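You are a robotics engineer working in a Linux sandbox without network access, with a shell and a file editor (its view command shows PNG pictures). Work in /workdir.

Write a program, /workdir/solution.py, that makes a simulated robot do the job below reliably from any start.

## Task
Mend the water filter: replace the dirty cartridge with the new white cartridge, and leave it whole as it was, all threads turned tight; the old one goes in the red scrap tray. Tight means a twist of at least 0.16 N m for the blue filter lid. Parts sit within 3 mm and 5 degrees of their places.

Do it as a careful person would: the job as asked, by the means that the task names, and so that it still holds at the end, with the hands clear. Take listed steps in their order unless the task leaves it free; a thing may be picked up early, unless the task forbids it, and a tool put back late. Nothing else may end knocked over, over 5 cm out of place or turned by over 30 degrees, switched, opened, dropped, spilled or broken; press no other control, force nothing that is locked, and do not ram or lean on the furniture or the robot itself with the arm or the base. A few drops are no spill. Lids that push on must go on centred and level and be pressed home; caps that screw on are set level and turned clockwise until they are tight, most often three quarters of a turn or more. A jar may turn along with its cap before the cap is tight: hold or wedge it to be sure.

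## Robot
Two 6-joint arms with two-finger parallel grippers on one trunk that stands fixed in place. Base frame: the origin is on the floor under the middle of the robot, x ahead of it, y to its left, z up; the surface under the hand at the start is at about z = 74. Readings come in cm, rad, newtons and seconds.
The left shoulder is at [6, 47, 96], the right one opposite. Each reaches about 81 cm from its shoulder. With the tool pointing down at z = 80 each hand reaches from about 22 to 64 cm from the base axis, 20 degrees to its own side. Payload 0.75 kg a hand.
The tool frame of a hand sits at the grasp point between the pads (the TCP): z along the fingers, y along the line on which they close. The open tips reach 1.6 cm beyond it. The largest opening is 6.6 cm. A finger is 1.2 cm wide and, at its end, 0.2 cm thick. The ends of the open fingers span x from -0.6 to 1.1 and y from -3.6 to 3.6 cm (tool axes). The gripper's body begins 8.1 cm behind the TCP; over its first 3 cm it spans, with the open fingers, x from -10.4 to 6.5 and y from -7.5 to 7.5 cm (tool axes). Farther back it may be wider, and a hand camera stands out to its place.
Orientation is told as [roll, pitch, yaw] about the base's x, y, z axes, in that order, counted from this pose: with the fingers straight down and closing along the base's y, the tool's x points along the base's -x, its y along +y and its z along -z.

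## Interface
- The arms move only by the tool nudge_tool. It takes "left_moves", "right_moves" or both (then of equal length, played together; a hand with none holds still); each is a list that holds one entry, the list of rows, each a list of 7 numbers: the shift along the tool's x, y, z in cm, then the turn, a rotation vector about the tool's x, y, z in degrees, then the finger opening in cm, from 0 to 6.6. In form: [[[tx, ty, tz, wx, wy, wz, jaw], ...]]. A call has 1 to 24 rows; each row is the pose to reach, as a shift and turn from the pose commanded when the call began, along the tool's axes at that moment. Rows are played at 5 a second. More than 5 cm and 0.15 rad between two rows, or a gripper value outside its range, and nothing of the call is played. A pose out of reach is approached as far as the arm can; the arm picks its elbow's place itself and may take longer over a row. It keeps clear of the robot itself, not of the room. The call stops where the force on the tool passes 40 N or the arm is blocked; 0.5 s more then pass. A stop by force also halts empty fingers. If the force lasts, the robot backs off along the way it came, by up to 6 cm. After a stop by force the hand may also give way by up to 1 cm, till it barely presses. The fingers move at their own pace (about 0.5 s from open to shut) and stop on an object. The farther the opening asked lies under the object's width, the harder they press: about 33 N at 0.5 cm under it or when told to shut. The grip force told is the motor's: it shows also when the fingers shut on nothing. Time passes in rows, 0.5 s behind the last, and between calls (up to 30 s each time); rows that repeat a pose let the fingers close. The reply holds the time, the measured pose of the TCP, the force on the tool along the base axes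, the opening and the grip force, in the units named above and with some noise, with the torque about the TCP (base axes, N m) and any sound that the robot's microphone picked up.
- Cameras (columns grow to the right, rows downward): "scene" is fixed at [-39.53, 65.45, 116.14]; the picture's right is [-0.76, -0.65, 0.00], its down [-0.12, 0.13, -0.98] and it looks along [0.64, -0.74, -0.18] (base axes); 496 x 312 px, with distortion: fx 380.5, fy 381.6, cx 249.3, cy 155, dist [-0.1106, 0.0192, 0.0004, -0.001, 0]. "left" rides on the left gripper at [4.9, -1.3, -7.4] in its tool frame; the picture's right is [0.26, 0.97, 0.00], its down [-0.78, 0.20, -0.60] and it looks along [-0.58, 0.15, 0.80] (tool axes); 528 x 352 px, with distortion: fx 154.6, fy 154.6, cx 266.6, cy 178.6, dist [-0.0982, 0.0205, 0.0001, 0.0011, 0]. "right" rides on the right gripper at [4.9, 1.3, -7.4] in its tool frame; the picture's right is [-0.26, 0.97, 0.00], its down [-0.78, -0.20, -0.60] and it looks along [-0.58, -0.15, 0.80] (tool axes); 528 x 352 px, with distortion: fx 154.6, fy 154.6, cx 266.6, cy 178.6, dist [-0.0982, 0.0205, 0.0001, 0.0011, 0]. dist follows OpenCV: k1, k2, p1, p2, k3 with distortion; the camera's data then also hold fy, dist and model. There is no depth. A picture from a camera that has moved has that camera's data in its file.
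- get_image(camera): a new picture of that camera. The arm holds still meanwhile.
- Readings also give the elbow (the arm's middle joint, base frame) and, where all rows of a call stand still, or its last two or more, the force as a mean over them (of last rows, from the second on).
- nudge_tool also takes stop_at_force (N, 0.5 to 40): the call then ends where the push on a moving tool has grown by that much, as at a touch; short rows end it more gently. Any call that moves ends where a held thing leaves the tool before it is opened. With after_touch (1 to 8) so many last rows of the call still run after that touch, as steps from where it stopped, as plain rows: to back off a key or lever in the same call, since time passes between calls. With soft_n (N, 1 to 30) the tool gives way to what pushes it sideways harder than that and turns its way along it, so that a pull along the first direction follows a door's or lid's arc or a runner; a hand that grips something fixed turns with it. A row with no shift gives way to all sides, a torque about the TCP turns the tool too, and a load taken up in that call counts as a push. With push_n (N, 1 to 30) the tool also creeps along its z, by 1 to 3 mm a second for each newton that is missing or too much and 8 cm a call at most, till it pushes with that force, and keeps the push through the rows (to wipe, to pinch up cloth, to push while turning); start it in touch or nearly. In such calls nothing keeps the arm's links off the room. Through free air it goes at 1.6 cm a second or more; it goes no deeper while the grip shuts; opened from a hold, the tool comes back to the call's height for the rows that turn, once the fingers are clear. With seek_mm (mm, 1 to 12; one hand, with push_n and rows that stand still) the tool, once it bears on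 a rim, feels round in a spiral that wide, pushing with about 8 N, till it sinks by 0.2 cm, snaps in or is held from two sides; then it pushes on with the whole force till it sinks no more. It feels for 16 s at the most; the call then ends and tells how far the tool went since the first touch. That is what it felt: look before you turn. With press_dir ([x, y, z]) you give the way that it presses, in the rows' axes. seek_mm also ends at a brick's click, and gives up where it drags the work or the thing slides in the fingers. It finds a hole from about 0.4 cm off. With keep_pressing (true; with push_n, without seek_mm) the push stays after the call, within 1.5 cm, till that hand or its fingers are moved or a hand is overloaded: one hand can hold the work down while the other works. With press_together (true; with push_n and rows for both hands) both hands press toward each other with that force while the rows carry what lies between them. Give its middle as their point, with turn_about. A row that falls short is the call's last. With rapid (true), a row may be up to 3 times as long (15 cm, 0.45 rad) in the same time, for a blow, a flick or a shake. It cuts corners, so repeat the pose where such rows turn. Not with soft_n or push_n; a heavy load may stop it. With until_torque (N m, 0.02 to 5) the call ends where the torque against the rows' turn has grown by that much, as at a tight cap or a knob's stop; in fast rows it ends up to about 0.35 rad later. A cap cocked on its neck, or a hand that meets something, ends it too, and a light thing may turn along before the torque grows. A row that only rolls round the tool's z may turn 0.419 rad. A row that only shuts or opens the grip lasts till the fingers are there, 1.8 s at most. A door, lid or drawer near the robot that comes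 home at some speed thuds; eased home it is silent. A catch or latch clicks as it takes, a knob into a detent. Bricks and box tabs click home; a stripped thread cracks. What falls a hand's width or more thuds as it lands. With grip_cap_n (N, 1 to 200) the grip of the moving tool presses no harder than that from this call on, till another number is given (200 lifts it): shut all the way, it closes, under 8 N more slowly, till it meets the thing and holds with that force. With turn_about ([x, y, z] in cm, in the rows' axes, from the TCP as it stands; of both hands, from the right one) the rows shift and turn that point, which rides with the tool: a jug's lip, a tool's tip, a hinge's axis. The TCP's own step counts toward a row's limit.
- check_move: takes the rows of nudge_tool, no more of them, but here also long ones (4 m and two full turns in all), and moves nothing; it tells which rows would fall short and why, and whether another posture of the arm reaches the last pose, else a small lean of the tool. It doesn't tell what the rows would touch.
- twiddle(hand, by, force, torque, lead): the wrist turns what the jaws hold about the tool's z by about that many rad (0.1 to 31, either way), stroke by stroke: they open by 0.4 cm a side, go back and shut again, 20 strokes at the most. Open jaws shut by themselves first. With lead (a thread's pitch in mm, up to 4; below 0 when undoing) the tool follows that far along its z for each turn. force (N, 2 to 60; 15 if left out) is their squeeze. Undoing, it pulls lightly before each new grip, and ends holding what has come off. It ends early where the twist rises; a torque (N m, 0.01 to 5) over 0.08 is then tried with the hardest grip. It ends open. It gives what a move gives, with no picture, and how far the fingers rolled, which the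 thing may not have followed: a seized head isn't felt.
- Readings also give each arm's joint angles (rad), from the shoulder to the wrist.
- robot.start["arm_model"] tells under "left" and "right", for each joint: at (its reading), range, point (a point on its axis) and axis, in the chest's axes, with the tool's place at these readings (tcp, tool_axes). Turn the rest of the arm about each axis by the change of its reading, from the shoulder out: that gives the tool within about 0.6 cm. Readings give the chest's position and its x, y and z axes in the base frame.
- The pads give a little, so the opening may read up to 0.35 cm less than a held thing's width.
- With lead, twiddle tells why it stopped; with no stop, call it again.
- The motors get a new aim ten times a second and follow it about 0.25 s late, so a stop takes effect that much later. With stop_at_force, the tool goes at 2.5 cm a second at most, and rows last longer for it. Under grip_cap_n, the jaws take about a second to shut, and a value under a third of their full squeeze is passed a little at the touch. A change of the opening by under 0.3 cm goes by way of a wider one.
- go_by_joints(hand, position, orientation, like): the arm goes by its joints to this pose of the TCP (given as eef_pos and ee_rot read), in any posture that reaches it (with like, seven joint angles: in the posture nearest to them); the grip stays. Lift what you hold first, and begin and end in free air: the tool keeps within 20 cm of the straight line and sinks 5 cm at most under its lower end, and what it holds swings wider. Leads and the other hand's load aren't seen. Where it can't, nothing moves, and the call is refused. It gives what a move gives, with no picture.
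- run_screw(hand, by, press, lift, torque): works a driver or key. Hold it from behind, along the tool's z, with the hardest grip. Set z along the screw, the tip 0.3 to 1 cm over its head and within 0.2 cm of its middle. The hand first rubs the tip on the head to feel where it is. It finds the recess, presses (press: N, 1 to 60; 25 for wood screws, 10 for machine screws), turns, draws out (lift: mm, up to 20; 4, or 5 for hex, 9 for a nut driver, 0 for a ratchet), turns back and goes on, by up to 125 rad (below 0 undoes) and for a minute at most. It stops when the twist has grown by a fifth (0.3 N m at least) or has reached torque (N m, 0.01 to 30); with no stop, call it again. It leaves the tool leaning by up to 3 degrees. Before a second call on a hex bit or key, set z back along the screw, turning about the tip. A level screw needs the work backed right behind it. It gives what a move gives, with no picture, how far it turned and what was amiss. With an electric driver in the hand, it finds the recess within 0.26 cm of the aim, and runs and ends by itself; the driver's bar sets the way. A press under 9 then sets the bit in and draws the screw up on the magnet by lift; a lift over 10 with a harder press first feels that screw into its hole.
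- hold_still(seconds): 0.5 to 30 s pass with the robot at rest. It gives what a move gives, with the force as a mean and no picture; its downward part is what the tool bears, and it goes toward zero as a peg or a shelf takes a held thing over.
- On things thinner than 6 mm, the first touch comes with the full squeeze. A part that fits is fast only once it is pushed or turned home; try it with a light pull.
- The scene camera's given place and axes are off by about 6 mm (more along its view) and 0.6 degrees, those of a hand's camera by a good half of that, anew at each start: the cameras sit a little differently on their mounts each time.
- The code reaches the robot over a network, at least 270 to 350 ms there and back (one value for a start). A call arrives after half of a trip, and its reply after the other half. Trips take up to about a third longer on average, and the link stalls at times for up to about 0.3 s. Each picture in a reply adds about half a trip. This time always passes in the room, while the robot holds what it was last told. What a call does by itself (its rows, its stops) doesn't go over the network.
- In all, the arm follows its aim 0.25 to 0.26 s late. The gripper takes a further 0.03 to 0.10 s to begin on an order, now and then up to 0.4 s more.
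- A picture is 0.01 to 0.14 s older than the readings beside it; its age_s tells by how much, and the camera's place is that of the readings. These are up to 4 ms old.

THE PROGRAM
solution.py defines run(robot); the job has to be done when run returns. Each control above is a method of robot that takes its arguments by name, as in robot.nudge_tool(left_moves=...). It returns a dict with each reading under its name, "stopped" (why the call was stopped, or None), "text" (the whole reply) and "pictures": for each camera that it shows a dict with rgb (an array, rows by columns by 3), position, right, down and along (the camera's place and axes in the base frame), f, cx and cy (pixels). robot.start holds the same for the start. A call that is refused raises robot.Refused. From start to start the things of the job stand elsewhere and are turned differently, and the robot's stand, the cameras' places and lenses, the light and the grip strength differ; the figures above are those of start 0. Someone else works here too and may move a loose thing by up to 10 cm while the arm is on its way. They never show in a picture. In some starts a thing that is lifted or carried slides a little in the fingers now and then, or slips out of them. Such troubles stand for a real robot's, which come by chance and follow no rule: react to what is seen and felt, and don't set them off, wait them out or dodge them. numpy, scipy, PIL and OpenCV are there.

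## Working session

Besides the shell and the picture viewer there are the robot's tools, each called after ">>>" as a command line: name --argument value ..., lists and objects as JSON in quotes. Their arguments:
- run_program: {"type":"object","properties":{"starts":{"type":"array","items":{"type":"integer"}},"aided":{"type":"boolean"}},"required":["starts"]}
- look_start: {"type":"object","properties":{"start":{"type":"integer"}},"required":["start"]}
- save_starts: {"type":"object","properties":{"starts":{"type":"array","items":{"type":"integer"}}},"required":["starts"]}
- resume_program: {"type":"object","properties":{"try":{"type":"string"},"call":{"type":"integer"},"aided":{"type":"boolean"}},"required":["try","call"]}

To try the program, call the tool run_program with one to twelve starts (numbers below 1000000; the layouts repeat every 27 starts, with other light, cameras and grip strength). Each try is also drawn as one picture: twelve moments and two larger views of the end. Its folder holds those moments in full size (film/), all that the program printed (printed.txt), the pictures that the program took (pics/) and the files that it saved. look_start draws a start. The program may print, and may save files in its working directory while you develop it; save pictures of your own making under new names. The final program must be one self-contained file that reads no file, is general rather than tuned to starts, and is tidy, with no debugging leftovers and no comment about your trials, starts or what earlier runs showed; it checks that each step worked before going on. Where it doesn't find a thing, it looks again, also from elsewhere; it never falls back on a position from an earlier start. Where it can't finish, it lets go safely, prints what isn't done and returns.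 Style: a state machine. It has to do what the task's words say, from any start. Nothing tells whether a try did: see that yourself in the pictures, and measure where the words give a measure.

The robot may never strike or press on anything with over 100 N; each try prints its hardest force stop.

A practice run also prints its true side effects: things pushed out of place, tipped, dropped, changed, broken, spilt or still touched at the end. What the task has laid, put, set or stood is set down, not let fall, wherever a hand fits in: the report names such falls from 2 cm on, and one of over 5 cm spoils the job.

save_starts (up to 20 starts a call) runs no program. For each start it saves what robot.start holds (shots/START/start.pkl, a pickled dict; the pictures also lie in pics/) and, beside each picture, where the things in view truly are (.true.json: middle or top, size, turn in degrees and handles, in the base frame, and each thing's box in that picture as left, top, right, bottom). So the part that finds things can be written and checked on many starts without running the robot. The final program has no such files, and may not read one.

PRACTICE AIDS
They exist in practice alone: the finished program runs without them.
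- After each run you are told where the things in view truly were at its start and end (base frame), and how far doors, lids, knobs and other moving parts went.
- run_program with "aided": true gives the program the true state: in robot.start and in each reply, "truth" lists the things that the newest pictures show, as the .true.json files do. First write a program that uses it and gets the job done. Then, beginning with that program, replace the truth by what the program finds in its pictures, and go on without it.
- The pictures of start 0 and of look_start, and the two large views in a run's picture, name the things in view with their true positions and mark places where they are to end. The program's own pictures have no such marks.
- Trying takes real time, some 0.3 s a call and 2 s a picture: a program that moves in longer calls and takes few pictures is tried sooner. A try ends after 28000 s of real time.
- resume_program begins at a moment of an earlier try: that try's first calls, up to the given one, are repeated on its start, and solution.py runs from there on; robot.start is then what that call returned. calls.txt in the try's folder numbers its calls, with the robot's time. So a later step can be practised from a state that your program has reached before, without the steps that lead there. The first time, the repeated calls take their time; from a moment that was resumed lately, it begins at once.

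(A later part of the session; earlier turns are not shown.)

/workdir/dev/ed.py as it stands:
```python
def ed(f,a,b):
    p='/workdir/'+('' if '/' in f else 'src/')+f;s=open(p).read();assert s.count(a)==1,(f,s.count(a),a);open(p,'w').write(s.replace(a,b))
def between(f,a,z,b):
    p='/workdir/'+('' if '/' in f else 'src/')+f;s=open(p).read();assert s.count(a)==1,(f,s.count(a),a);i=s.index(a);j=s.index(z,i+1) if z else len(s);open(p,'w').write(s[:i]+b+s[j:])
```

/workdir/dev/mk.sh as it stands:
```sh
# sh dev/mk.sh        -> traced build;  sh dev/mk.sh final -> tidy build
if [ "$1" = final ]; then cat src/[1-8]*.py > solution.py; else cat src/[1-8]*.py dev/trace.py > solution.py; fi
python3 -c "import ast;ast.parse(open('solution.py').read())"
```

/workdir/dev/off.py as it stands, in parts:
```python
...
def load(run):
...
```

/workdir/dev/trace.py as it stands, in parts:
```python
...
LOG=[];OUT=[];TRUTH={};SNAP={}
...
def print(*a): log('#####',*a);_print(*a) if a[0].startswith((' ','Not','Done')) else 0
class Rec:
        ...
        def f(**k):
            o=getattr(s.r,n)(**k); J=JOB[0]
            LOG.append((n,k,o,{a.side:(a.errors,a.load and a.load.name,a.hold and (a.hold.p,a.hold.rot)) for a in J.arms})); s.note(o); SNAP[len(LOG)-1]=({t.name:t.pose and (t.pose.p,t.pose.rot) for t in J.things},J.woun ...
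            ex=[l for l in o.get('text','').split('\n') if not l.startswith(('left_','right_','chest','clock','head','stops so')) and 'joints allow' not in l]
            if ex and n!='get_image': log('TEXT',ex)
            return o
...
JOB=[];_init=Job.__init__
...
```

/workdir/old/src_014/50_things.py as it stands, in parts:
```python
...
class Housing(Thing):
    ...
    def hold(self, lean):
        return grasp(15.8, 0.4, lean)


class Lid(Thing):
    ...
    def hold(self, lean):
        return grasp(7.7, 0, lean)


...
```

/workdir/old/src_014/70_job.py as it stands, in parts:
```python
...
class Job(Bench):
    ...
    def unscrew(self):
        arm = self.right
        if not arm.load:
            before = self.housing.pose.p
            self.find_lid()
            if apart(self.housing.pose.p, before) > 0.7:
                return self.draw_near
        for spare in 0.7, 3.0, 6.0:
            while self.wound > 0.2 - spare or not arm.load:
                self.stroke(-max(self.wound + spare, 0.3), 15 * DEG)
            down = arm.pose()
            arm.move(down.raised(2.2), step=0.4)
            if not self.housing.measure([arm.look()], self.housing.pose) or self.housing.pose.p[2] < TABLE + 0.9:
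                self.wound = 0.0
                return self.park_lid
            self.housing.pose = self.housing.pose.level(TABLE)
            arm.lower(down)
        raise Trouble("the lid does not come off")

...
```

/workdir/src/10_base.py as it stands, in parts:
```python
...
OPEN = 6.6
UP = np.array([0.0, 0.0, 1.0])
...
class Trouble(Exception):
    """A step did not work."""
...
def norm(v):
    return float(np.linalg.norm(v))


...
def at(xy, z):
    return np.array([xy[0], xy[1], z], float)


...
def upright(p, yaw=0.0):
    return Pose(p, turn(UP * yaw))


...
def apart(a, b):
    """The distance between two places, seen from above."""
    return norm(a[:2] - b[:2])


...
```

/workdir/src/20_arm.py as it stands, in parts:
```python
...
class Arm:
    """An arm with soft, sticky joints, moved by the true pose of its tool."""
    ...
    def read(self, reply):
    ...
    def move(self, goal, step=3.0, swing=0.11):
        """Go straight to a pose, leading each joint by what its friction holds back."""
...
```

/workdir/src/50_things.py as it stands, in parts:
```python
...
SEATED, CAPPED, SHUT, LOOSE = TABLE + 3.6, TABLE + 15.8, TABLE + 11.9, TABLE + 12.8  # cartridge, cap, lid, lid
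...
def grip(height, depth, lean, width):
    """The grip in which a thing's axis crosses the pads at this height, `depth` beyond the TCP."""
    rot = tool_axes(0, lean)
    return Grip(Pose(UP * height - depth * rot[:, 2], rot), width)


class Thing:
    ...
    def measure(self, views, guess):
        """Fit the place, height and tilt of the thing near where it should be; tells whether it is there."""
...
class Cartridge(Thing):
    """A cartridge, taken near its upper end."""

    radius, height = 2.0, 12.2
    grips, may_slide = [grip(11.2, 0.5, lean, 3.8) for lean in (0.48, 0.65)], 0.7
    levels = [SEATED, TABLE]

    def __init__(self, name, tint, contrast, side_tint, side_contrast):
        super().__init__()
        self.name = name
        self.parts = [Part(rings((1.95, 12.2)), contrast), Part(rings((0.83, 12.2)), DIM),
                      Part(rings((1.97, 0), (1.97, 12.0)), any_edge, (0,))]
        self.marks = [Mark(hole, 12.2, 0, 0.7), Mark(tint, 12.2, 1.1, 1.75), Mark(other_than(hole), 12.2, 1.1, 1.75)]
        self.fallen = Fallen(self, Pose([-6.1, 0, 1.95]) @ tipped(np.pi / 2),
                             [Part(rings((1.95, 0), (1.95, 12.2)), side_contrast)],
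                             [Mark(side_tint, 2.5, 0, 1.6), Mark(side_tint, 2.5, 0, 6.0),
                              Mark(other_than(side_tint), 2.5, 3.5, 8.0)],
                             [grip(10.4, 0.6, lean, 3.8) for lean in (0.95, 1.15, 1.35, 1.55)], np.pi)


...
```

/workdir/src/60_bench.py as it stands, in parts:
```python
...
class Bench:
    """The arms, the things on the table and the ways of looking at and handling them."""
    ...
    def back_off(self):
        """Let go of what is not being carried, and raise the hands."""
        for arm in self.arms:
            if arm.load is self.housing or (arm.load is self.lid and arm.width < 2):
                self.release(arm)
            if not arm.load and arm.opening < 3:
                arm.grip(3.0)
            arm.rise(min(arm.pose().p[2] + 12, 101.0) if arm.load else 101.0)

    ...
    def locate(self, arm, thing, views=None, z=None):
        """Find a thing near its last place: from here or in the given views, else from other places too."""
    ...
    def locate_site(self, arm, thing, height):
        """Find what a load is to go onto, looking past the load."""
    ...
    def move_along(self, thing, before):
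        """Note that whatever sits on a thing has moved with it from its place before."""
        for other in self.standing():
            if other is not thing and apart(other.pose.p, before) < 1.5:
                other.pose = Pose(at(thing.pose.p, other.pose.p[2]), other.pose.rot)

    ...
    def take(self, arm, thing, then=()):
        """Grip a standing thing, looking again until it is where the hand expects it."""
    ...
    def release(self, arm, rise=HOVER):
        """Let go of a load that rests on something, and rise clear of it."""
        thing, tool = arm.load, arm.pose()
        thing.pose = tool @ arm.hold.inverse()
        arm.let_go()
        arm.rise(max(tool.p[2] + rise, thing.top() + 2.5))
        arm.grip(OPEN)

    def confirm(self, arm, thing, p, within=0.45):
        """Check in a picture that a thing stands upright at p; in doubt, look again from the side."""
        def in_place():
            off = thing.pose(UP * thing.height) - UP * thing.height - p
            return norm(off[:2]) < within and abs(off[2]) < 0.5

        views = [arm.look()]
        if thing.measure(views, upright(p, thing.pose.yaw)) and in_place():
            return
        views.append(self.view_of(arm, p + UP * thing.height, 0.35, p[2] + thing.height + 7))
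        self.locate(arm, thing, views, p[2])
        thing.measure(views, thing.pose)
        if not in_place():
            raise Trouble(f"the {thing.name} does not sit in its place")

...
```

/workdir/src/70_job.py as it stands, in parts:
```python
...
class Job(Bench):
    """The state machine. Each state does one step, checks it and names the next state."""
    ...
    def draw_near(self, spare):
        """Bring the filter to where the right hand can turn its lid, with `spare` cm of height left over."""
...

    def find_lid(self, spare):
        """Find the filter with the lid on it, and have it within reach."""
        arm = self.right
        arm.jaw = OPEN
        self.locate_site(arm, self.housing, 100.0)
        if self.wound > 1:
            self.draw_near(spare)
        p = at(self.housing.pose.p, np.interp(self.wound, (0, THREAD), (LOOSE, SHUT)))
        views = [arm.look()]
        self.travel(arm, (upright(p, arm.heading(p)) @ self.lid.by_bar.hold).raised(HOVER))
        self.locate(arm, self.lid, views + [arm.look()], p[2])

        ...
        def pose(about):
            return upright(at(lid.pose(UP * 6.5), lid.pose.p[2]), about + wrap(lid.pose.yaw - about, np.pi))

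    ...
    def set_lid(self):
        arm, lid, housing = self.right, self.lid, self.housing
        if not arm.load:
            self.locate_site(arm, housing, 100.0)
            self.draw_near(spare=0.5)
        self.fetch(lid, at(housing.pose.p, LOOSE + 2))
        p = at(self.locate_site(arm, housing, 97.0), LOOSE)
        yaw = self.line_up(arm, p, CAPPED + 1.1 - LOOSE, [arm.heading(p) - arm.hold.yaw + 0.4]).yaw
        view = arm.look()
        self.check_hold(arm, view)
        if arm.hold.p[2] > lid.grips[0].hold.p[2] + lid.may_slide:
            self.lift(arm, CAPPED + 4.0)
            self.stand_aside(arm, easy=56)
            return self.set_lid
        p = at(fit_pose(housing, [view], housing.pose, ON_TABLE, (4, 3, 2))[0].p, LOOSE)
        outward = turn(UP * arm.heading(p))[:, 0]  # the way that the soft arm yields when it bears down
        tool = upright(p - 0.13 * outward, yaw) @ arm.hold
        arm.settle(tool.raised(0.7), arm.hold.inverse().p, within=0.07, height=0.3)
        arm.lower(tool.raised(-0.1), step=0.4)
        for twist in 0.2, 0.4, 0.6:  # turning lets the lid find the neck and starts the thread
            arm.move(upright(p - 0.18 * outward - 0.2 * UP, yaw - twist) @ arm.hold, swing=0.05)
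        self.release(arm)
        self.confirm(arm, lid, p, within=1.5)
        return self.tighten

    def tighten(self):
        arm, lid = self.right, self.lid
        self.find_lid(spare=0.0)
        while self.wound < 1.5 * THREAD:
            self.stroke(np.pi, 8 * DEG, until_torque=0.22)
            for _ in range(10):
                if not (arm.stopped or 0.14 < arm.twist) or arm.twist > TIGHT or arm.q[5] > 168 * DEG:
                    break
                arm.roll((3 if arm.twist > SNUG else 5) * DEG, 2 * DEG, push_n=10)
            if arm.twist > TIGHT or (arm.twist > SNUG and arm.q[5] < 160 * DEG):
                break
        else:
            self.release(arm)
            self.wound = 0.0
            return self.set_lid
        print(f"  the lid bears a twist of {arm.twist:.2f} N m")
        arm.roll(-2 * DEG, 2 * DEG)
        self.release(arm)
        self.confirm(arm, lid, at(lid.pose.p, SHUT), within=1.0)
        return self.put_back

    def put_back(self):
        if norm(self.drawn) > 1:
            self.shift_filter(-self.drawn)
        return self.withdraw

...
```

```bash
cd /workdir; ls runs/029_start89/pics | head -4; grep -n get_image runs/029_start89/calls.txt | awk '{split($1,a,":"); printf "%d:%s@%d ", NR, a[2], $2}' | cut -c300-900; python3 - <<'E'
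import glob,cv2,numpy as np
fs=sorted(glob.glob('/workdir/runs/029_start89/pics/*right.png'))
print([f[-13:-10] for f in fs])
E
```

```text
000_left.json
000_left.png
000_right.json
000_right.png
58@279 34:162@285 35:171@297 36:173@301 37:176@305 38:181@311 39:189@322 40:193@329 41:204@344 42:207@348 43:210@351 44:228@377 45:231@380 46:235@386 47:237@389 48:239@394 49:242@401 50:244@405 51:247@410 52:249@412 53:251@414 54:253@417 55:255@422 56:257@424 57:259@428 58:261@433 59:266@448 60:277@465 61:279@468 62:281@473 63:284@480 64:286@484 65:289@489 66:291@491 67:293@493 68:295@497 69:297@501 70:299@504 71:301@508 72:303@512 73:308@546 74:312@551 75:314@556 76:316@559 77:320@566 78:322@569 79:324@573 80:327@581 81:329@585 82:332@589 83:334@591 84:336@593 85:338@597 86:340@602 87:342@604 
['000', '016', '019', '021', '024', '026', '029', '031', '034', '040', '041', '045', '049', '063', '075', '087', '099', '111', '122', '134', '135', '137', '140', '150', '154', '163', '166', '169', '189', '193', '203', '205', '208', '214', '222', '227', '239', '242', '245', '264', '268', '285', '287', '289', '291', '294', '296', '298', '300', '306', '330', '332', '334', '336', '339', '341', '343', '345', '351', '355', '357', '359', '376', '378', '380', '382', '384', '387', '389', '391', '397', '400', '402', '404', '420', '422', '424', '426', '428', '430', '432', '434', '440', '444', '446', '449']
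```

```bash
cd /workdir && python3 - <<'E'
import cv2,numpy as np
T=[]
for k in '222 227 239 242 245 264 268 300 306'.split():
    im=cv2.imread(f'/workdir/runs/029_start89/pics/{k}_right.png')[:, 64:464].copy();cv2.putText(im,k,(4,16),0,.6,(255,255,255),2);T.append(im)
cv2.imwrite('view/f89.png',np.vstack([np.hstack(T[i:i+3]) for i in (0,3,6)]))
E
sed -n '205,237p' runs/029_start89/calls.txt | tr '\n' ';'
```

```text
205 346.2 s nudge_tool;206 348.5 s nudge_tool;207 348.8 s get_image;208 350.4 s nudge_tool;209 351.5 s nudge_tool;210 351.8 s get_image;211 353.9 s nudge_tool;212 355.2 s nudge_tool;213 356.5 s nudge_tool;214 357.7 s nudge_tool;215 359.3 s nudge_tool;216 361.0 s nudge_tool;217 362.7 s nudge_tool;218 364.4 s nudge_tool;219 366.1 s nudge_tool;220 367.1 s nudge_tool;221 368.2 s nudge_tool;222 369.5 s nudge_tool;223 370.8 s nudge_tool;224 372.4 s nudge_tool;225 374.1 s nudge_tool;226 375.3 s nudge_tool;227 376.8 s nudge_tool;228 377.1 s get_image;229 378.6 s nudge_tool;230 379.9 s nudge_tool;231 380.2 s get_image;232 382.5 s nudge_tool;233 383.8 s nudge_tool;234 385.9 s nudge_tool;235 386.3 s get_image;236 389.1 s nudge_tool;237 389.4 s get_image;
```

View /workdir/view/f89.png

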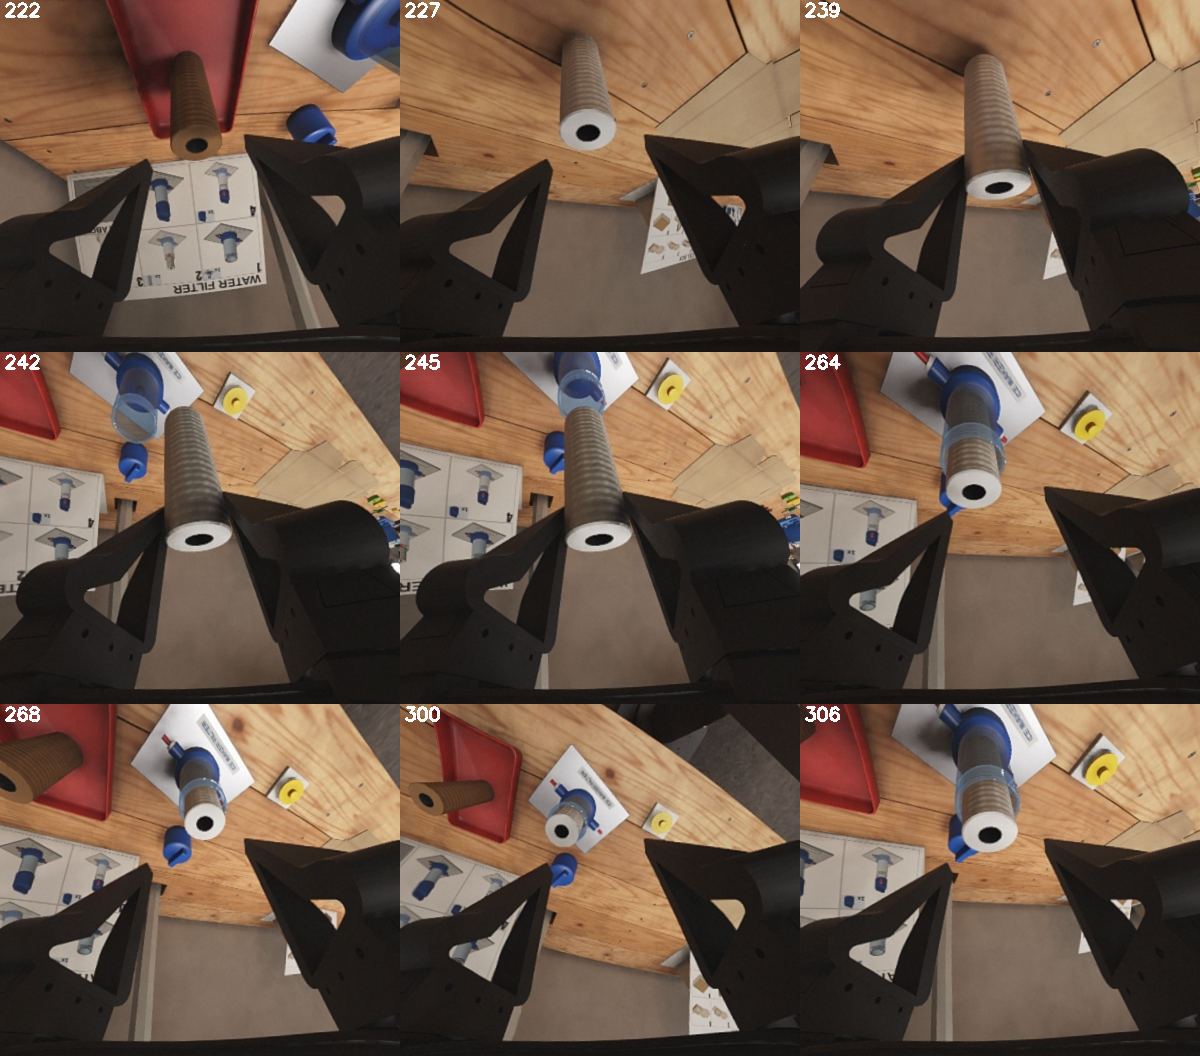

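```bash
cd /workdir && cat > solution.py <<'E'
def run(robot):
    s=robot.start
    print(s['right_eef_pos'],s['right_ft_force'],s['right_opening'])
    o=robot.get_image(camera='right')
    for t in o['truth']:
        if t['name'] in('white cartridge','water filter housing'): print(t['name'],t['centre'],t['tilt'],t.get('foot_top_z'))
E
```

```text
(no output)
```

>>> resume_program --try "029_start89" --call 223 --aided true

```text
start 89: the program ran to its end; ended at 371 s after 1 calls; force stops 0; side effects: wf cartridge is still touched; picture: runs/030_start89/film.png
truly, at the start (base frame, cm): water filter housing middle [39.2, -18.1, 80.5], turned -113.0 degrees; white cartridge middle [49.7, 1.7, 80.1], turned -162.0 degrees; blue filter lid middle [39.2, -18.1, 89.7], turned -113.0 degrees; dirty cartridge middle [39.2, -18.1, 83.7], turned -113.0 degrees; scrap tray top [44.0, -37.0, 74.4], turned -90.0 degrees; cap holder middle [35.0, -3.0, 75.1], turned -90.0 degrees; red scrap tray middle [44.0, -37.0, 75.5], turned -90.0 degrees; brown pizza box lid flap middle [45.5, 21.2, 74.1], turned to 0.0 degrees (shut 90.0, open 0.0); brown pizza box right lid wing middle [34.2, 32.7, 74.1], turned to 0.0 degrees (shut 90.0, open 0.0); leaflet middle [72.0, -44.9, 87.3], turned -88.0 degrees
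truly, at the end (base frame, cm): water filter housing middle [39.3, -18.1, 80.5], turned -113.0 degrees; white cartridge middle [39.5, -18.1, 83.7], turned -169.0 degrees; yellow centring cap middle [35.0, -3.2, 76.6], turned -62.0 degrees; blue filter lid middle [53.3, -17.4, 77.8], turned -22.0 degrees; dirty cartridge middle [44.3, -37.2, 80.5], turned -140.0 degrees; scrap tray top [44.0, -37.0, 74.4], turned -90.0 degrees; cap holder middle [35.1, -2.9, 75.1], turned -90.0 degrees; red scrap tray middle [44.0, -37.0, 75.5], turned -90.0 degrees; brown pizza box right lid wing middle [34.2, 32.7, 74.1], turned to 0.0 degrees (shut 90.0, open 0.0); brown pizza box right back ear middle [33.2, 45.4, 74.1], turned to 0.0 degrees (shut 90.0, open 0.0); brown pizza box lid middle [45.5, 33.0, 74.1], turned to 0.0 degrees (shut 90.0, open 0.0); brown pizza box back wall middle [45.5, 45.3, 74.1], turned to -0.0 degrees (shut 90.0, open 0.0); brown pizza box right side middle [33.2, 58.2, 74.1], turned to 0.0 degrees (shut 90.0, open 0.0); brown pizza box lid flap middle [45.5, 21.2, 74.1], turned to 0.0 degrees (shut 90.0, open 0.0); brown pizza box middle [45.5, 58.2, 74.1], turned 180.0 degrees; brown pizza box left lid wing middle [56.8, 32.7, 74.1], turned to 0.0 degrees (shut 90.0, open 0.0)
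truly, parts that move: brown pizza box lid flap turns from 90 (shut) to 0 (open) degrees: 0 at the start, 0 to 0 on the way, 0 at the end; brown pizza box right lid wing turns from 90 (shut) to 0 (open) degrees: 0 at the start, 0 to 0 on the way, 0 at the end; brown pizza box lid turns from 90 (shut) to 0 (open) degrees: 0 at the start, 0 to 0 on the way, 0 at the end; brown pizza box left lid wing turns from 90 (shut) to 0 (open) degrees: 0 at the start, 0 to 0 on the way, 0 at the end; brown pizza box back wall turns from 90 (shut) to 0 (open) degrees: -0 at the start, -0 to -0 on the way, -0 at the end; brown pizza box right back ear turns from 90 (shut) to 0 (open) degrees: 0 at the start, 0 to 0 on the way, 0 at the end; brown pizza box right side turns from 90 (shut) to 0 (open) degrees: 0 at the start, 0 to 0 on the way, 0 at the end
[39.55, -18.99, 88.95] [-1.7, 1.7, 13.5] 3.78
water filter housing [39.3, -18.1, 80.5] 0 [74.0, 87.0]
white cartridge [39.5, -18.1, 83.7] 1 [77.6, 89.9]
```

>>> resume_program --try "029_start89" --call 227 --aided true

```text
start 89: the program ran to its end; ended at 377 s after 1 calls; force stops 0; side effects: none; picture: runs/031_start89/film.png
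truly, at the start (base frame, cm): water filter housing middle [39.2, -18.1, 80.5], turned -113.0 degrees; white cartridge middle [49.7, 1.7, 80.1], turned -162.0 degrees; blue filter lid middle [39.2, -18.1, 89.7], turned -113.0 degrees; dirty cartridge middle [39.2, -18.1, 83.7], turned -113.0 degrees; scrap tray top [44.0, -37.0, 74.4], turned -90.0 degrees; cap holder middle [35.0, -3.0, 75.1], turned -90.0 degrees; red scrap tray middle [44.0, -37.0, 75.5], turned -90.0 degrees; brown pizza box lid flap middle [45.5, 21.2, 74.1], turned to 0.0 degrees (shut 90.0, open 0.0); brown pizza box right lid wing middle [34.2, 32.7, 74.1], turned to 0.0 degrees (shut 90.0, open 0.0); leaflet middle [72.0, -44.9, 87.3], turned -88.0 degrees
truly, at the end (base frame, cm): water filter housing middle [39.7, -18.9, 80.5], turned -112.0 degrees; white cartridge middle [39.8, -19.0, 83.7], turned -170.0 degrees; yellow centring cap middle [35.0, -3.2, 76.6], turned -62.0 degrees; blue filter lid middle [53.3, -17.4, 77.8], turned -22.0 degrees; dirty cartridge middle [44.3, -37.2, 80.5], turned -140.0 degrees; scrap tray top [44.0, -37.0, 74.4], turned -90.0 degrees; cap holder middle [35.1, -2.9, 75.1], turned -90.0 degrees; red scrap tray middle [44.0, -37.0, 75.5], turned -90.0 degrees; brown pizza box right lid wing middle [34.2, 32.7, 74.1], turned to 0.0 degrees (shut 90.0, open 0.0); brown pizza box right back ear middle [33.2, 45.4, 74.1], turned to 0.0 degrees (shut 90.0, open 0.0); brown pizza box lid middle [45.5, 33.0, 74.1], turned to 0.0 degrees (shut 90.0, open 0.0); brown pizza box back wall middle [45.5, 45.3, 74.1], turned to -0.0 degrees (shut 90.0, open 0.0); brown pizza box right side middle [33.2, 58.2, 74.1], turned to 0.0 degrees (shut 90.0, open 0.0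); brown pizza box lid flap middle [45.5, 21.2, 74.1], turned to 0.0 degrees (shut 90.0, open 0.0); brown pizza box middle [45.5, 58.2, 74.1], turned 180.0 degrees; brown pizza box left lid wing middle [56.8, 32.7, 74.1], turned to 0.0 degrees (shut 90.0, open 0.0)
truly, parts that move: brown pizza box lid flap turns from 90 (shut) to 0 (open) degrees: 0 at the start, 0 to 0 on the way, 0 at the end; brown pizza box right lid wing turns from 90 (shut) to 0 (open) degrees: 0 at the start, 0 to 0 on the way, 0 at the end; brown pizza box right back ear turns from 90 (shut) to 0 (open) degrees: 0 at the start, 0 to 0 on the way, 0 at the end; brown pizza box lid turns from 90 (shut) to 0 (open) degrees: 0 at the start, 0 to 0 on the way, 0 at the end; brown pizza box back wall turns from 90 (shut) to 0 (open) degrees: -0 at the start, -0 to -0 on the way, -0 at the end; brown pizza box right side turns from 90 (shut) to 0 (open) degrees: 0 at the start, 0 to 0 on the way, 0 at the end; brown pizza box left lid wing turns from 90 (shut) to 0 (open) degrees: 0 at the start, 0 to 0 on the way, 0 at the end
[39.02, -18.74, 92.83] [2.6, 1.4, -3.6] 6.58
water filter housing [39.7, -18.9, 80.5] 0 [74.0, 87.0]
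white cartridge [39.8, -19.0, 83.7] 0 [77.6, 89.8]
```

```bash
cd /workdir && python3 - <<'E'
import sys; sys.path.insert(0,'dev')
from ed import *
ed('60_bench.py','''            if not arm.load and arm.opening < 3:
                arm.grip(3.0)
''','''            if not arm.load:
                arm.grip(np.clip(arm.opening + 2.0, 3.0, OPEN))
''')
ed('60_bench.py','''        """Check in a picture that a thing stands upright at p; in doubt, look again from the side."""
''','''        """Check that a thing stands upright at p. In doubt look from the side, also whether the housing has moved."""
''')
ed('60_bench.py','''        self.locate(arm, thing, views, p[2])
        thing.measure(views, thing.pose)
''','''        before = self.housing.pose.p
        if apart(before, p) < 1.5:
            self.locate(arm, self.housing, views)
            self.move_along(self.housing, before)
            p = at(self.housing.pose.p, p[2])
        self.locate(arm, thing, views, p[2])
        thing.measure(views, thing.pose)
''')
E
sh dev/mk.sh
```

```text
(no output)
```

>>> run_program --starts '[89,96]' --aided true

```text
start 89: the program ran to its end; ended at 609 s after 360 calls; force stops 0; side effects: none; picture: runs/032_start89/film.png
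truly, at the start (base frame, cm): water filter housing middle [39.2, -18.1, 80.5], turned -113.0 degrees; white cartridge middle [49.7, 1.7, 80.1], turned -162.0 degrees; blue filter lid middle [39.2, -18.1, 89.7], turned -113.0 degrees; dirty cartridge middle [39.2, -18.1, 83.7], turned -113.0 degrees; scrap tray top [44.0, -37.0, 74.4], turned -90.0 degrees; cap holder middle [35.0, -3.0, 75.1], turned -90.0 degrees; red scrap tray middle [44.0, -37.0, 75.5], turned -90.0 degrees; brown pizza box lid flap middle [45.5, 21.2, 74.1], turned to 0.0 degrees (shut 90.0, open 0.0); brown pizza box right lid wing middle [34.2, 32.7, 74.1], turned to 0.0 degrees (shut 90.0, open 0.0); leaflet middle [72.0, -44.9, 87.3], turned -88.0 degrees
truly, at the end (base frame, cm): water filter housing middle [39.3, -18.0, 80.5], turned -113.0 degrees; white cartridge middle [39.3, -17.9, 83.7], turned -169.0 degrees; blue filter lid middle [39.3, -18.0, 89.7], turned -51.0 degrees; dirty cartridge middle [44.3, -37.1, 80.5], turned -139.0 degrees; scrap tray top [44.0, -37.0, 74.4], turned -90.0 degrees; brown pizza box right lid wing middle [34.2, 32.7, 74.1], turned to 0.0 degrees (shut 90.0, open 0.0); red scrap tray middle [44.0, -37.0, 75.5], turned -90.0 degrees; brown pizza box right back ear middle [33.2, 45.4, 74.1], turned to 0.0 degrees (shut 90.0, open 0.0); brown pizza box lid middle [45.5, 33.0, 74.1], turned to 0.0 degrees (shut 90.0, open 0.0); brown pizza box back wall middle [45.5, 45.3, 74.1], turned to -0.0 degrees (shut 90.0, open 0.0); brown pizza box right side middle [33.2, 58.2, 74.1], turned to 0.0 degrees (shut 90.0, open 0.0); brown pizza box lid flap middle [45.5, 21.2, 74.1], turned to 0.0 degrees (shut 90.0, open 0.0); brown pizza box middle [45.5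, 58.2, 74.1], turned 180.0 degrees; brown pizza box left lid wing middle [56.8, 32.7, 74.1], turned to 0.0 degrees (shut 90.0, open 0.0); brown pizza box left back ear middle [57.8, 45.4, 74.1], turned to 0.0 degrees (shut 90.0, open 0.0); leaflet middle [72.0, -44.9, 87.3], turned -88.0 degrees
truly, parts that move: brown pizza box lid flap turns from 90 (shut) to 0 (open) degrees: 0 at the start, 0 to 0 on the way, 0 at the end; brown pizza box right lid wing turns from 90 (shut) to 0 (open) degrees: 0 at the start, 0 to 0 on the way, 0 at the end; brown pizza box lid turns from 90 (shut) to 0 (open) degrees: 0 at the start, 0 to 0 on the way, 0 at the end; brown pizza box left lid wing turns from 90 (shut) to 0 (open) degrees: 0 at the start, 0 to 0 on the way, 0 at the end; brown pizza box back wall turns from 90 (shut) to 0 (open) degrees: -0 at the start, -0 to -0 on the way, -0 at the end; brown pizza box right back ear turns from 90 (shut) to 0 (open) degrees: 0 at the start, 0 to 0 on the way, 0 at the end; brown pizza box left back ear turns from 90 (shut) to 0 (open) degrees: 0 at the start, 0 to 0 on the way, 0 at the end; brown pizza box right side turns from 90 (shut) to 0 (open) degrees: 0 at the start, 0 to 0 on the way, 0 at the end
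  the lid bears a twist of 0.37 N m

start 96: the program ran to its end; ended at 639 s after 359 calls; force stops 0; side effects: none; picture: runs/032_start96/film.png
truly, at the start (base frame, cm): water filter housing middle [38.4, -12.1, 80.5], turned -74.0 degrees; white cartridge middle [51.0, 1.6, 80.1], turned -14.0 degrees; blue filter lid middle [38.4, -12.1, 89.7], turned -74.0 degrees; dirty cartridge middle [38.4, -12.1, 83.7], turned -74.0 degrees; scrap tray top [44.0, -32.0, 74.4], turned -90.0 degrees; cap holder middle [35.0, 2.0, 75.1], turned -90.0 degrees; red scrap tray middle [44.0, -32.0, 75.5], turned -90.0 degrees; brown pizza box lid flap middle [45.5, 26.2, 74.1], turned to 0.0 degrees (shut 90.0, open 0.0)
truly, at the end (base frame, cm): water filter housing middle [38.5, -12.0, 80.5], turned -74.0 degrees; white cartridge middle [38.4, -12.1, 83.7], turned -13.0 degrees; blue filter lid middle [38.5, -12.0, 89.7], turned -13.0 degrees; dirty cartridge middle [44.1, -31.8, 80.5], turned -99.0 degrees; scrap tray top [44.0, -32.0, 74.4], turned -90.0 degrees; brown pizza box right lid wing middle [34.2, 37.7, 74.1], turned to 0.0 degrees (shut 90.0, open 0.0); red scrap tray middle [44.0, -32.0, 75.5], turned -90.0 degrees; brown pizza box lid middle [45.5, 38.0, 74.1], turned to 0.0 degrees (shut 90.0, open 0.0); brown pizza box right back ear middle [33.2, 50.4, 74.1], turned to 0.0 degrees (shut 90.0, open 0.0); brown pizza box back wall middle [45.5, 50.3, 74.1], turned to -0.0 degrees (shut 90.0, open 0.0); brown pizza box lid flap middle [45.5, 26.2, 74.1], turned to 0.0 degrees (shut 90.0, open 0.0); brown pizza box left lid wing middle [56.8, 37.7, 74.1], turned to 0.0 degrees (shut 90.0, open 0.0); brown pizza box right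 side middle [33.2, 63.2, 74.1], turned to 0.0 degrees (shut 90.0, open 0.0); brown pizza box left back ear middle [57.8, 50.4, 74.1], turned to 0.0 degrees (shut 90.0, open 0.0); brown pizza box middle [45.5, 63.2, 74.1], turned 180.0 degrees; leaflet middle [71.9, -39.7, 87.3], turned -89.0 degrees
truly, parts that move: brown pizza box lid flap turns from 90 (shut) to 0 (open) degrees: 0 at the start, 0 to 0 on the way, 0 at the end; brown pizza box right lid wing turns from 90 (shut) to 0 (open) degrees: 0 at the start, 0 to 0 on the way, 0 at the end; brown pizza box lid turns from 90 (shut) to 0 (open) degrees: 0 at the start, 0 to 0 on the way, 0 at the end; brown pizza box left lid wing turns from 90 (shut) to 0 (open) degrees: 0 at the start, 0 to 0 on the way, 0 at the end; brown pizza box back wall turns from 90 (shut) to 0 (open) degrees: -0 at the start, -0 to -0 on the way, -0 at the end; brown pizza box left back ear turns from 90 (shut) to 0 (open) degrees: 0 at the start, 0 to 0 on the way, 0 at the end; brown pizza box right back ear turns from 90 (shut) to 0 (open) degrees: 0 at the start, 0 to 0 on the way, 0 at the end; brown pizza box right side turns from 90 (shut) to 0 (open) degrees: 0 at the start, 0 to 0 on the way, 0 at the end
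  the lid bears a twist of 0.37 N m
```

```bash
cd /workdir && cat > dev/rim.py <<'E'
import re,sys,pickle,numpy as np
np.set_printoptions(precision=2,suppress=True)
for d in sys.argv[1:]:
    s=open(d+'/dev.txt').read();L=pickle.load(open(d+'/log.pkl','rb'))
    states=[(int(a),b) for a,b in re.findall(r'\[(\d+)\] ##### (\w+)',s)]
    old=re.findall(r'seize n\d+ r \[\s*\S+\s+\S+\s+(\S+?)\s*\] y\S+ l(\S+) Fz(\S+) Tz\S+ j(\S+) hold.*old\[',s)
    part=s.split('##### insert_new')[-1].split('##### refit')[0]
    new=re.findall(r'lower n\d+ gap (\S+) r \[\s*\S+\s+\S+\s+(\S+?)\s*\] y\S+ l(\S+) Fz(\S+)',part)
    mv=[];last=None
    for i,(n,k,o,_) in enumerate(L):
        for t in o.get('truth',[]):
            if t['name']=='water filter housing':
                c=np.r_[t['centre'],t['yaw']/10]
                if last is not None and np.linalg.norm(c-last)>.33: mv.append('%s@%d:%.1f'%([b for a,b in states if a<i][-1][:7],i,np.linalg.norm(c-last)))
                last=c
    print(d[5:8],d[-2:],'mz%.2f'%L[-1][3]['right'][0][8],'old',' '.join(old[0]),'| new',' '.join(new[-1]),[m for m in mv if m[:3] not in('uns','put')])
E
python3 dev/rim.py runs/022* runs/025* runs/032*
```

```text
022 55 mz0.07 old 88.97 27.2 6 3.76 | new 0.57 89.47 29.6 15 []
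022 56 mz-0.11 old 89. 27.4 6 3.76 | new 0.58 89.06 28.4 11 []
022 57 mz0.06 old 89.14 27.6 6 3.80 | new 0.59 89.07 27.2 20 []
022 58 mz-0.43 old 89.09 27.5 5 3.76 | new 0.56 89.25 28.8 10 []
022 59 mz-0.37 old 89.17 27.8 3 3.71 | new 0.62 88.95 28.8 9 []
022 60 mz0.24 old 89.35 27.9 -0 3.80 | new 0.49 89.19 28.7 14 []
022 61 mz-0.57 old 88.87 27.2 4 3.70 | new 0.54 89.02 28.9 8 []
022 62 mz-0.12 old 89. 27.6 5 3.81 | new 0.74 89.03 28.8 12 []
022 63 mz-0.22 old 89.35 27.3 5 3.80 | new 0.48 89.32 28.5 14 []
022 64 mz0.03 old 89.11 27.6 -0 3.80 | new 0.66 89.17 28.6 11 []
022 65 mz0.43 old 88.98 27.8 2 3.80 | new 0.66 89.13 28.2 8 []
022 66 mz0.03 old 89.16 27.7 8 3.79 | new 0.61 88.93 28.4 9 []
025 67 mz0.15 old 89.05 27.5 5 3.81 | new 0.91 89.08 27.7 9 []
025 68 mz0.09 old 89. 27.6 3 3.77 | new 0.87 88.9 28.0 15 []
025 69 mz-0.35 old 89.12 27.7 -0 3.80 | new 0.82 89.25 28.8 15 ['park_li@125:0.4']
025 70 mz-1.13 old 89.14 27.4 0 3.70 | new 0.86 89.2 37.5 7 []
025 71 mz-0.41 old 89. 27.3 7 3.75 | new 0.80 89.06 28.4 12 []
025 72 mz-0.19 old 89.1 27.4 2 3.80 | new 0.86 89.2 28.0 13 []
025 73 mz0.34 old 88.91 27.4 7 3.68 | new 0.86 89.1 28.6 15 []
025 74 mz-0.23 old 89.09 27.8 5 3.82 | new 0.73 89.46 28.8 11 []
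032 89 mz-0.45 old 89.06 27.6 3 3.81 | new 1.00 88.87 28.2 13 []
032 96 mz-0.16 old 89.03 27.8 4 3.82 | new 0.90 88.93 27.8 9 []
```

```bash
cd /workdir && python3 - <<'E'
import sys; sys.path.insert(0,'dev')
from ed import *
ed('50_things.py','[grip(11.2, 0.5, lean, 3.8) for lean in (0.48, 0.65)]','[grip(11.35, 0.5, lean, 3.8) for lean in (0.48, 0.65)]')
E
N=$(awk '/##### insert_new/{f=1} f&&/ release /{print;exit}' runs/032_start89/dev.txt | sed 's/\[\([0-9]*\)\].*/\1/'); echo $N
cat > /tmp/x.py <<'E'
def kick(J):
    J.confirm(J.right,J.new,at(J.housing.pose.p,SEATED));print('  confirm passed')
    J.last=J.new;J.step=J.insert_new;return J.recover
Job.kick=kick
def refit_cap(J):
    J.new.grips=[grip(10.3,0.5,0.48,3.8)]
    try: J.take(J.right,J.new)
    except Trouble as t: print('  (too deep on purpose)',t)
    J.back_off();return J.withdraw
Job.refit_cap=refit_cap
E
python3 dev/res.py 032_start89 $((N-1)) kick /tmp/x.py
```

```text
225
```

>>> resume_program --try "029_start89" --call 227 --aided true

```text
start 89: the program ran to its end; ended at 513 s after 83 calls; force stops 0; side effects: none; picture: runs/033_start89/film.png
truly, at the start (base frame, cm): water filter housing middle [39.2, -18.1, 80.5], turned -113.0 degrees; white cartridge middle [49.7, 1.7, 80.1], turned -162.0 degrees; blue filter lid middle [39.2, -18.1, 89.7], turned -113.0 degrees; dirty cartridge middle [39.2, -18.1, 83.7], turned -113.0 degrees; scrap tray top [44.0, -37.0, 74.4], turned -90.0 degrees; cap holder middle [35.0, -3.0, 75.1], turned -90.0 degrees; red scrap tray middle [44.0, -37.0, 75.5], turned -90.0 degrees; brown pizza box lid flap middle [45.5, 21.2, 74.1], turned to 0.0 degrees (shut 90.0, open 0.0); brown pizza box right lid wing middle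 [34.2, 32.7, 74.1], turned to 0.0 degrees (shut 90.0, open 0.0); leaflet middle [72.0, -44.9, 87.3], turned -88.0 degrees
truly, at the end (base frame, cm): water filter housing middle [39.8, -19.0, 80.5], turned -112.0 degrees; white cartridge middle [39.8, -19.0, 83.7], turned -170.0 degrees; yellow centring cap middle [35.0, -3.2, 76.6], turned -62.0 degrees; blue filter lid middle [53.3, -17.4, 77.8], turned -22.0 degrees; dirty cartridge middle [44.3, -37.2, 80.5], turned -140.0 degrees; scrap tray top [44.0, -37.0, 74.4], turned -90.0 degrees; brown pizza box right lid wing middle [34.2, 32.7, 74.1], turned to 0.0 degrees (shut 90.0, open 0.0); red scrap tray middle [44.0, -37.0, 75.5], turned -90.0 degrees; brown pizza box right back ear middle [33.2, 45.4, 74.1], turned to 0.0 degrees (shut 90.0, open 0.0); brown pizza box lid middle [45.5, 33.0, 74.1], turned to 0.0 degrees (shut 90.0, open 0.0); brown pizza box back wall middle [45.5, 45.3, 74.1], turned to -0.0 degrees (shut 90.0, open 0.0); brown pizza box right side middle [33.2, 58.2, 74.1], turned to 0.0 degrees (shut 90.0, open 0.0); brown pizza box lid flap middle [45.5, 21.2, 74.1], turned to 0.0 degrees (shut 90.0, open 0.0); brown pizza box middle [45.5, 58.2, 74.1], turned 180.0 degrees; brown pizza box left lid wing middle [56.8, 32.7, 74.1], turned to 0.0 degrees (shut 90.0, open 0.0); brown pizza box left back ear middle [57.8, 45.4, 74.1], turned to 0.0 degrees (shut 90.0, open 0.0)
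truly, parts that move: brown pizza box lid flap turns from 90 (shut) to 0 (open) degrees: 0 at the start, 0 to 0 on the way, 0 at the end; brown pizza box right lid wing turns from 90 (shut) to 0 (open) degrees: 0 at the start, 0 to 0 on the way, 0 at the end; brown pizza box right back ear turns from 90 (shut) to 0 (open) degrees: 0 at the start, 0 to 0 on the way, 0 at the end; brown pizza box lid turns from 90 (shut) to 0 (open) degrees: 0 at the start, 0 to 0 on the way, 0 at the end; brown pizza box back wall turns from 90 (shut) to 0 (open) degrees: -0 at the start, -0 to -0 on the way, -0 at the end; brown pizza box right side turns from 90 (shut) to 0 (open) degrees: 0 at the start, 0 to 0 on the way, 0 at the end; brown pizza box left lid wing turns from 90 (shut) to 0 (open) degrees: 0 at the start, 0 to 0 on the way, 0 at the end; brown pizza box left back ear turns from 90 (shut) to 0 (open) degrees: 0 at the start, 0 to 0 on the way, 0 at the end
  confirm passed
  (too deep on purpose) the fingers missed the new cartridge
```

```bash
cd /workdir; grep -l "arm was stopped" runs/*/dev.txt; for f in $(grep -l "arm was stopped" runs/019*/dev.txt runs/02[0-24-9]*/dev.txt); do grep -B2 -A3 -m1 "arm was stopped" $f | sed 's/  */ /g' | cut -c1-190; done
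```

```text
runs/016_start41/dev.txt
runs/016_start48/dev.txt
runs/016_start50/dev.txt
runs/019_start47/dev.txt
runs/022_start56/dev.txt
runs/022_start61/dev.txt
[293] measure lid [ 49.71 -15.18 86.43] y97 t0.5 | err [-0.15 0.2 -0.47] y-82.0 t3 [0.86, 0.87]
[296] TEXT ['stopped in row 1 (right hand): the force on the tool passed its limit at 40 N (the readings are from after the stop); the commanded pose is now the measured one']
[296] ##### the right arm was stopped: stopped in row 1 (right hand): the force on the tool passed its limit at 40 N (the readings are from after the stop); the commanded pose is now the mea
[296] ##### tighten
[300] find housing [ 49.38 -15.15 74. ] y97 t0.0 | err [-0.22 0.15 -0. ] y-83.0 t0 [1.0]
[304] find lid [ 49.36 -15.28 86.8 ] y96 t0.0 | err [-0.24 0.02 -0. ] y-82.0 t0 [0.57, 0.57, 0.57]
[311] lower n6 gap 0.04 r [ 46.81 -13.34 89.58] y62 l17.8 Fz10 Tz0.08 j5.76 lid[47.5, -13.1, 90.7] y-57.0 t5
[313] TEXT ['stopped in row 4 (right hand): the force on the tool passed its limit at 40 N (the readings are from after the stop); the commanded pose is now the measured one']
[313] ##### the right arm was stopped: stopped in row 4 (right hand): the force on the tool passed its limit at 40 N (the readings are from after the stop); the commanded pose is now the mea
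[313] ##### set_lid
[318] check_hold lid [ 46.71 -24.64 94.84] y105 t2.2 | err [-0.51 -0.01 -0.16] y-84.0 t2 hold [ 0.01 -0.05 2.67] l15.8 [0.64, 0.17, 0.22, 0.13, 0.64, 0.59]
[318] find housing [ 46.69 -13.42 74. ] y60 t0.0 | err [-0.41 0.18 -0. ] y-120.0 t0 [0.99]
[343] measure lid [ 47.47 -12.97 86.4 ] y-151 t0.4 | err [-0.56 -0.27 -0.4 ] y-152.0 t0 [0.73, 0.75]
[348] TEXT ['stopped in row 3 (right hand): the force on the tool passed its limit at 40 N (the readings are from after the stop); the commanded pose is now the measured one']
[348] ##### the right arm was stopped: stopped in row 3 (right hand): the force on the tool passed its limit at 40 N (the readings are from after the stop); the commanded pose is now the mea
[348] ##### tighten
[353] find housing [ 47.69 -12.81 74. ] y85 t0.0 | err [-0.31 -0.11 -0. ] y-95.0 t0 [1.0]
[357] find lid [ 47.55 -12.8 86.8 ] y148 t0.0 | err [-0.45 -0.1 0.1 ] y149.0 t0 [0.59, 0.6, 0.59]
```

```bash
cd /workdir && python3 - <<'E'
import sys; sys.path.insert(0,'dev')
from ed import *
ed('70_job.py','''        if not arm.load:
            self.locate_site(arm, housing, 100.0)
            self.draw_near(spare=0.5)
''','''        if self.lid_is_on():
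            return self.tighten
        self.wound = 0.0
        if not arm.load:
            self.locate_site(arm, housing, 100.0)
            self.draw_near(spare=0.5)
''')
ed('70_job.py','''        for twist in 0.2, 0.4, 0.6:  # turning lets the lid find the neck and starts the thread
            arm.move(upright(p - 0.18 * outward - 0.2 * UP, yaw - twist) @ arm.hold, swing=0.05)
        self.release(arm)
''','''        try:
            for angle in 0.2, 0.4, 0.6:  # turning lets the lid find the neck and starts the thread
                self.wound = angle
                arm.move(upright(p - 0.18 * outward - 0.2 * UP, yaw - angle) @ arm.hold, swing=0.05)
        finally:
            if arm.load:
                self.release(arm)
''')
ed('70_job.py','''        arm, lid = self.right, self.lid
        self.find_lid(spare=0.0)
''','''        arm, lid = self.right, self.lid
        if not self.lid_is_on():
            return self.set_lid
        self.find_lid(spare=0.0)
''')
ed('70_job.py','''    def find_lid(self, spare):
''','''    def lid_is_on(self):
        return self.wound > 0 and apart(self.lid.pose.p, self.housing.pose.p) < 3

    def find_lid(self, spare):
''')
ed('70_job.py','''    def put_back(self):
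        if norm''','''    def put_back(self):
        self.last = None
        if norm''')
E
cat > dev/fault.py <<'E'

# ---- dev: false alarms
FR=[];FN=Counter();_play=Arm.play;_conf=Bench.confirm
def chance(p):
    if not FR: FR.append(np.random.default_rng(int(abs(sum(LOG[0][2]['right_eef_pos']))*100)+SEED))
    key=JOB[0].step.__name__
    if FR[0].random()<p*WEIGHT.get(key,1) and FN[key]<1 and not any(f.name=='recover' for f in traceback.extract_stack()):
        FN[key]+=1;raise Trouble('fake in '+'/'.join(f.name for f in traceback.extract_stack() if f.name in dir(Job)+dir(Arm)))
def play2(s,a): _play(s,a);chance(ODDS)
def conf2(s,*a,**k): _conf(s,*a,**k);chance(.4)
Arm.play=play2;Bench.confirm=conf2
E
sh dev/mk.sh; (echo "SEED=1;ODDS=.04;WEIGHT=dict(survey=.15,unscrew=.7,tighten=.5,put_back=2,withdraw=3,set_lid=.7)"; cat dev/fault.py) >> solution.py; python3 -c "import solution"
```

```text
(no output)
```

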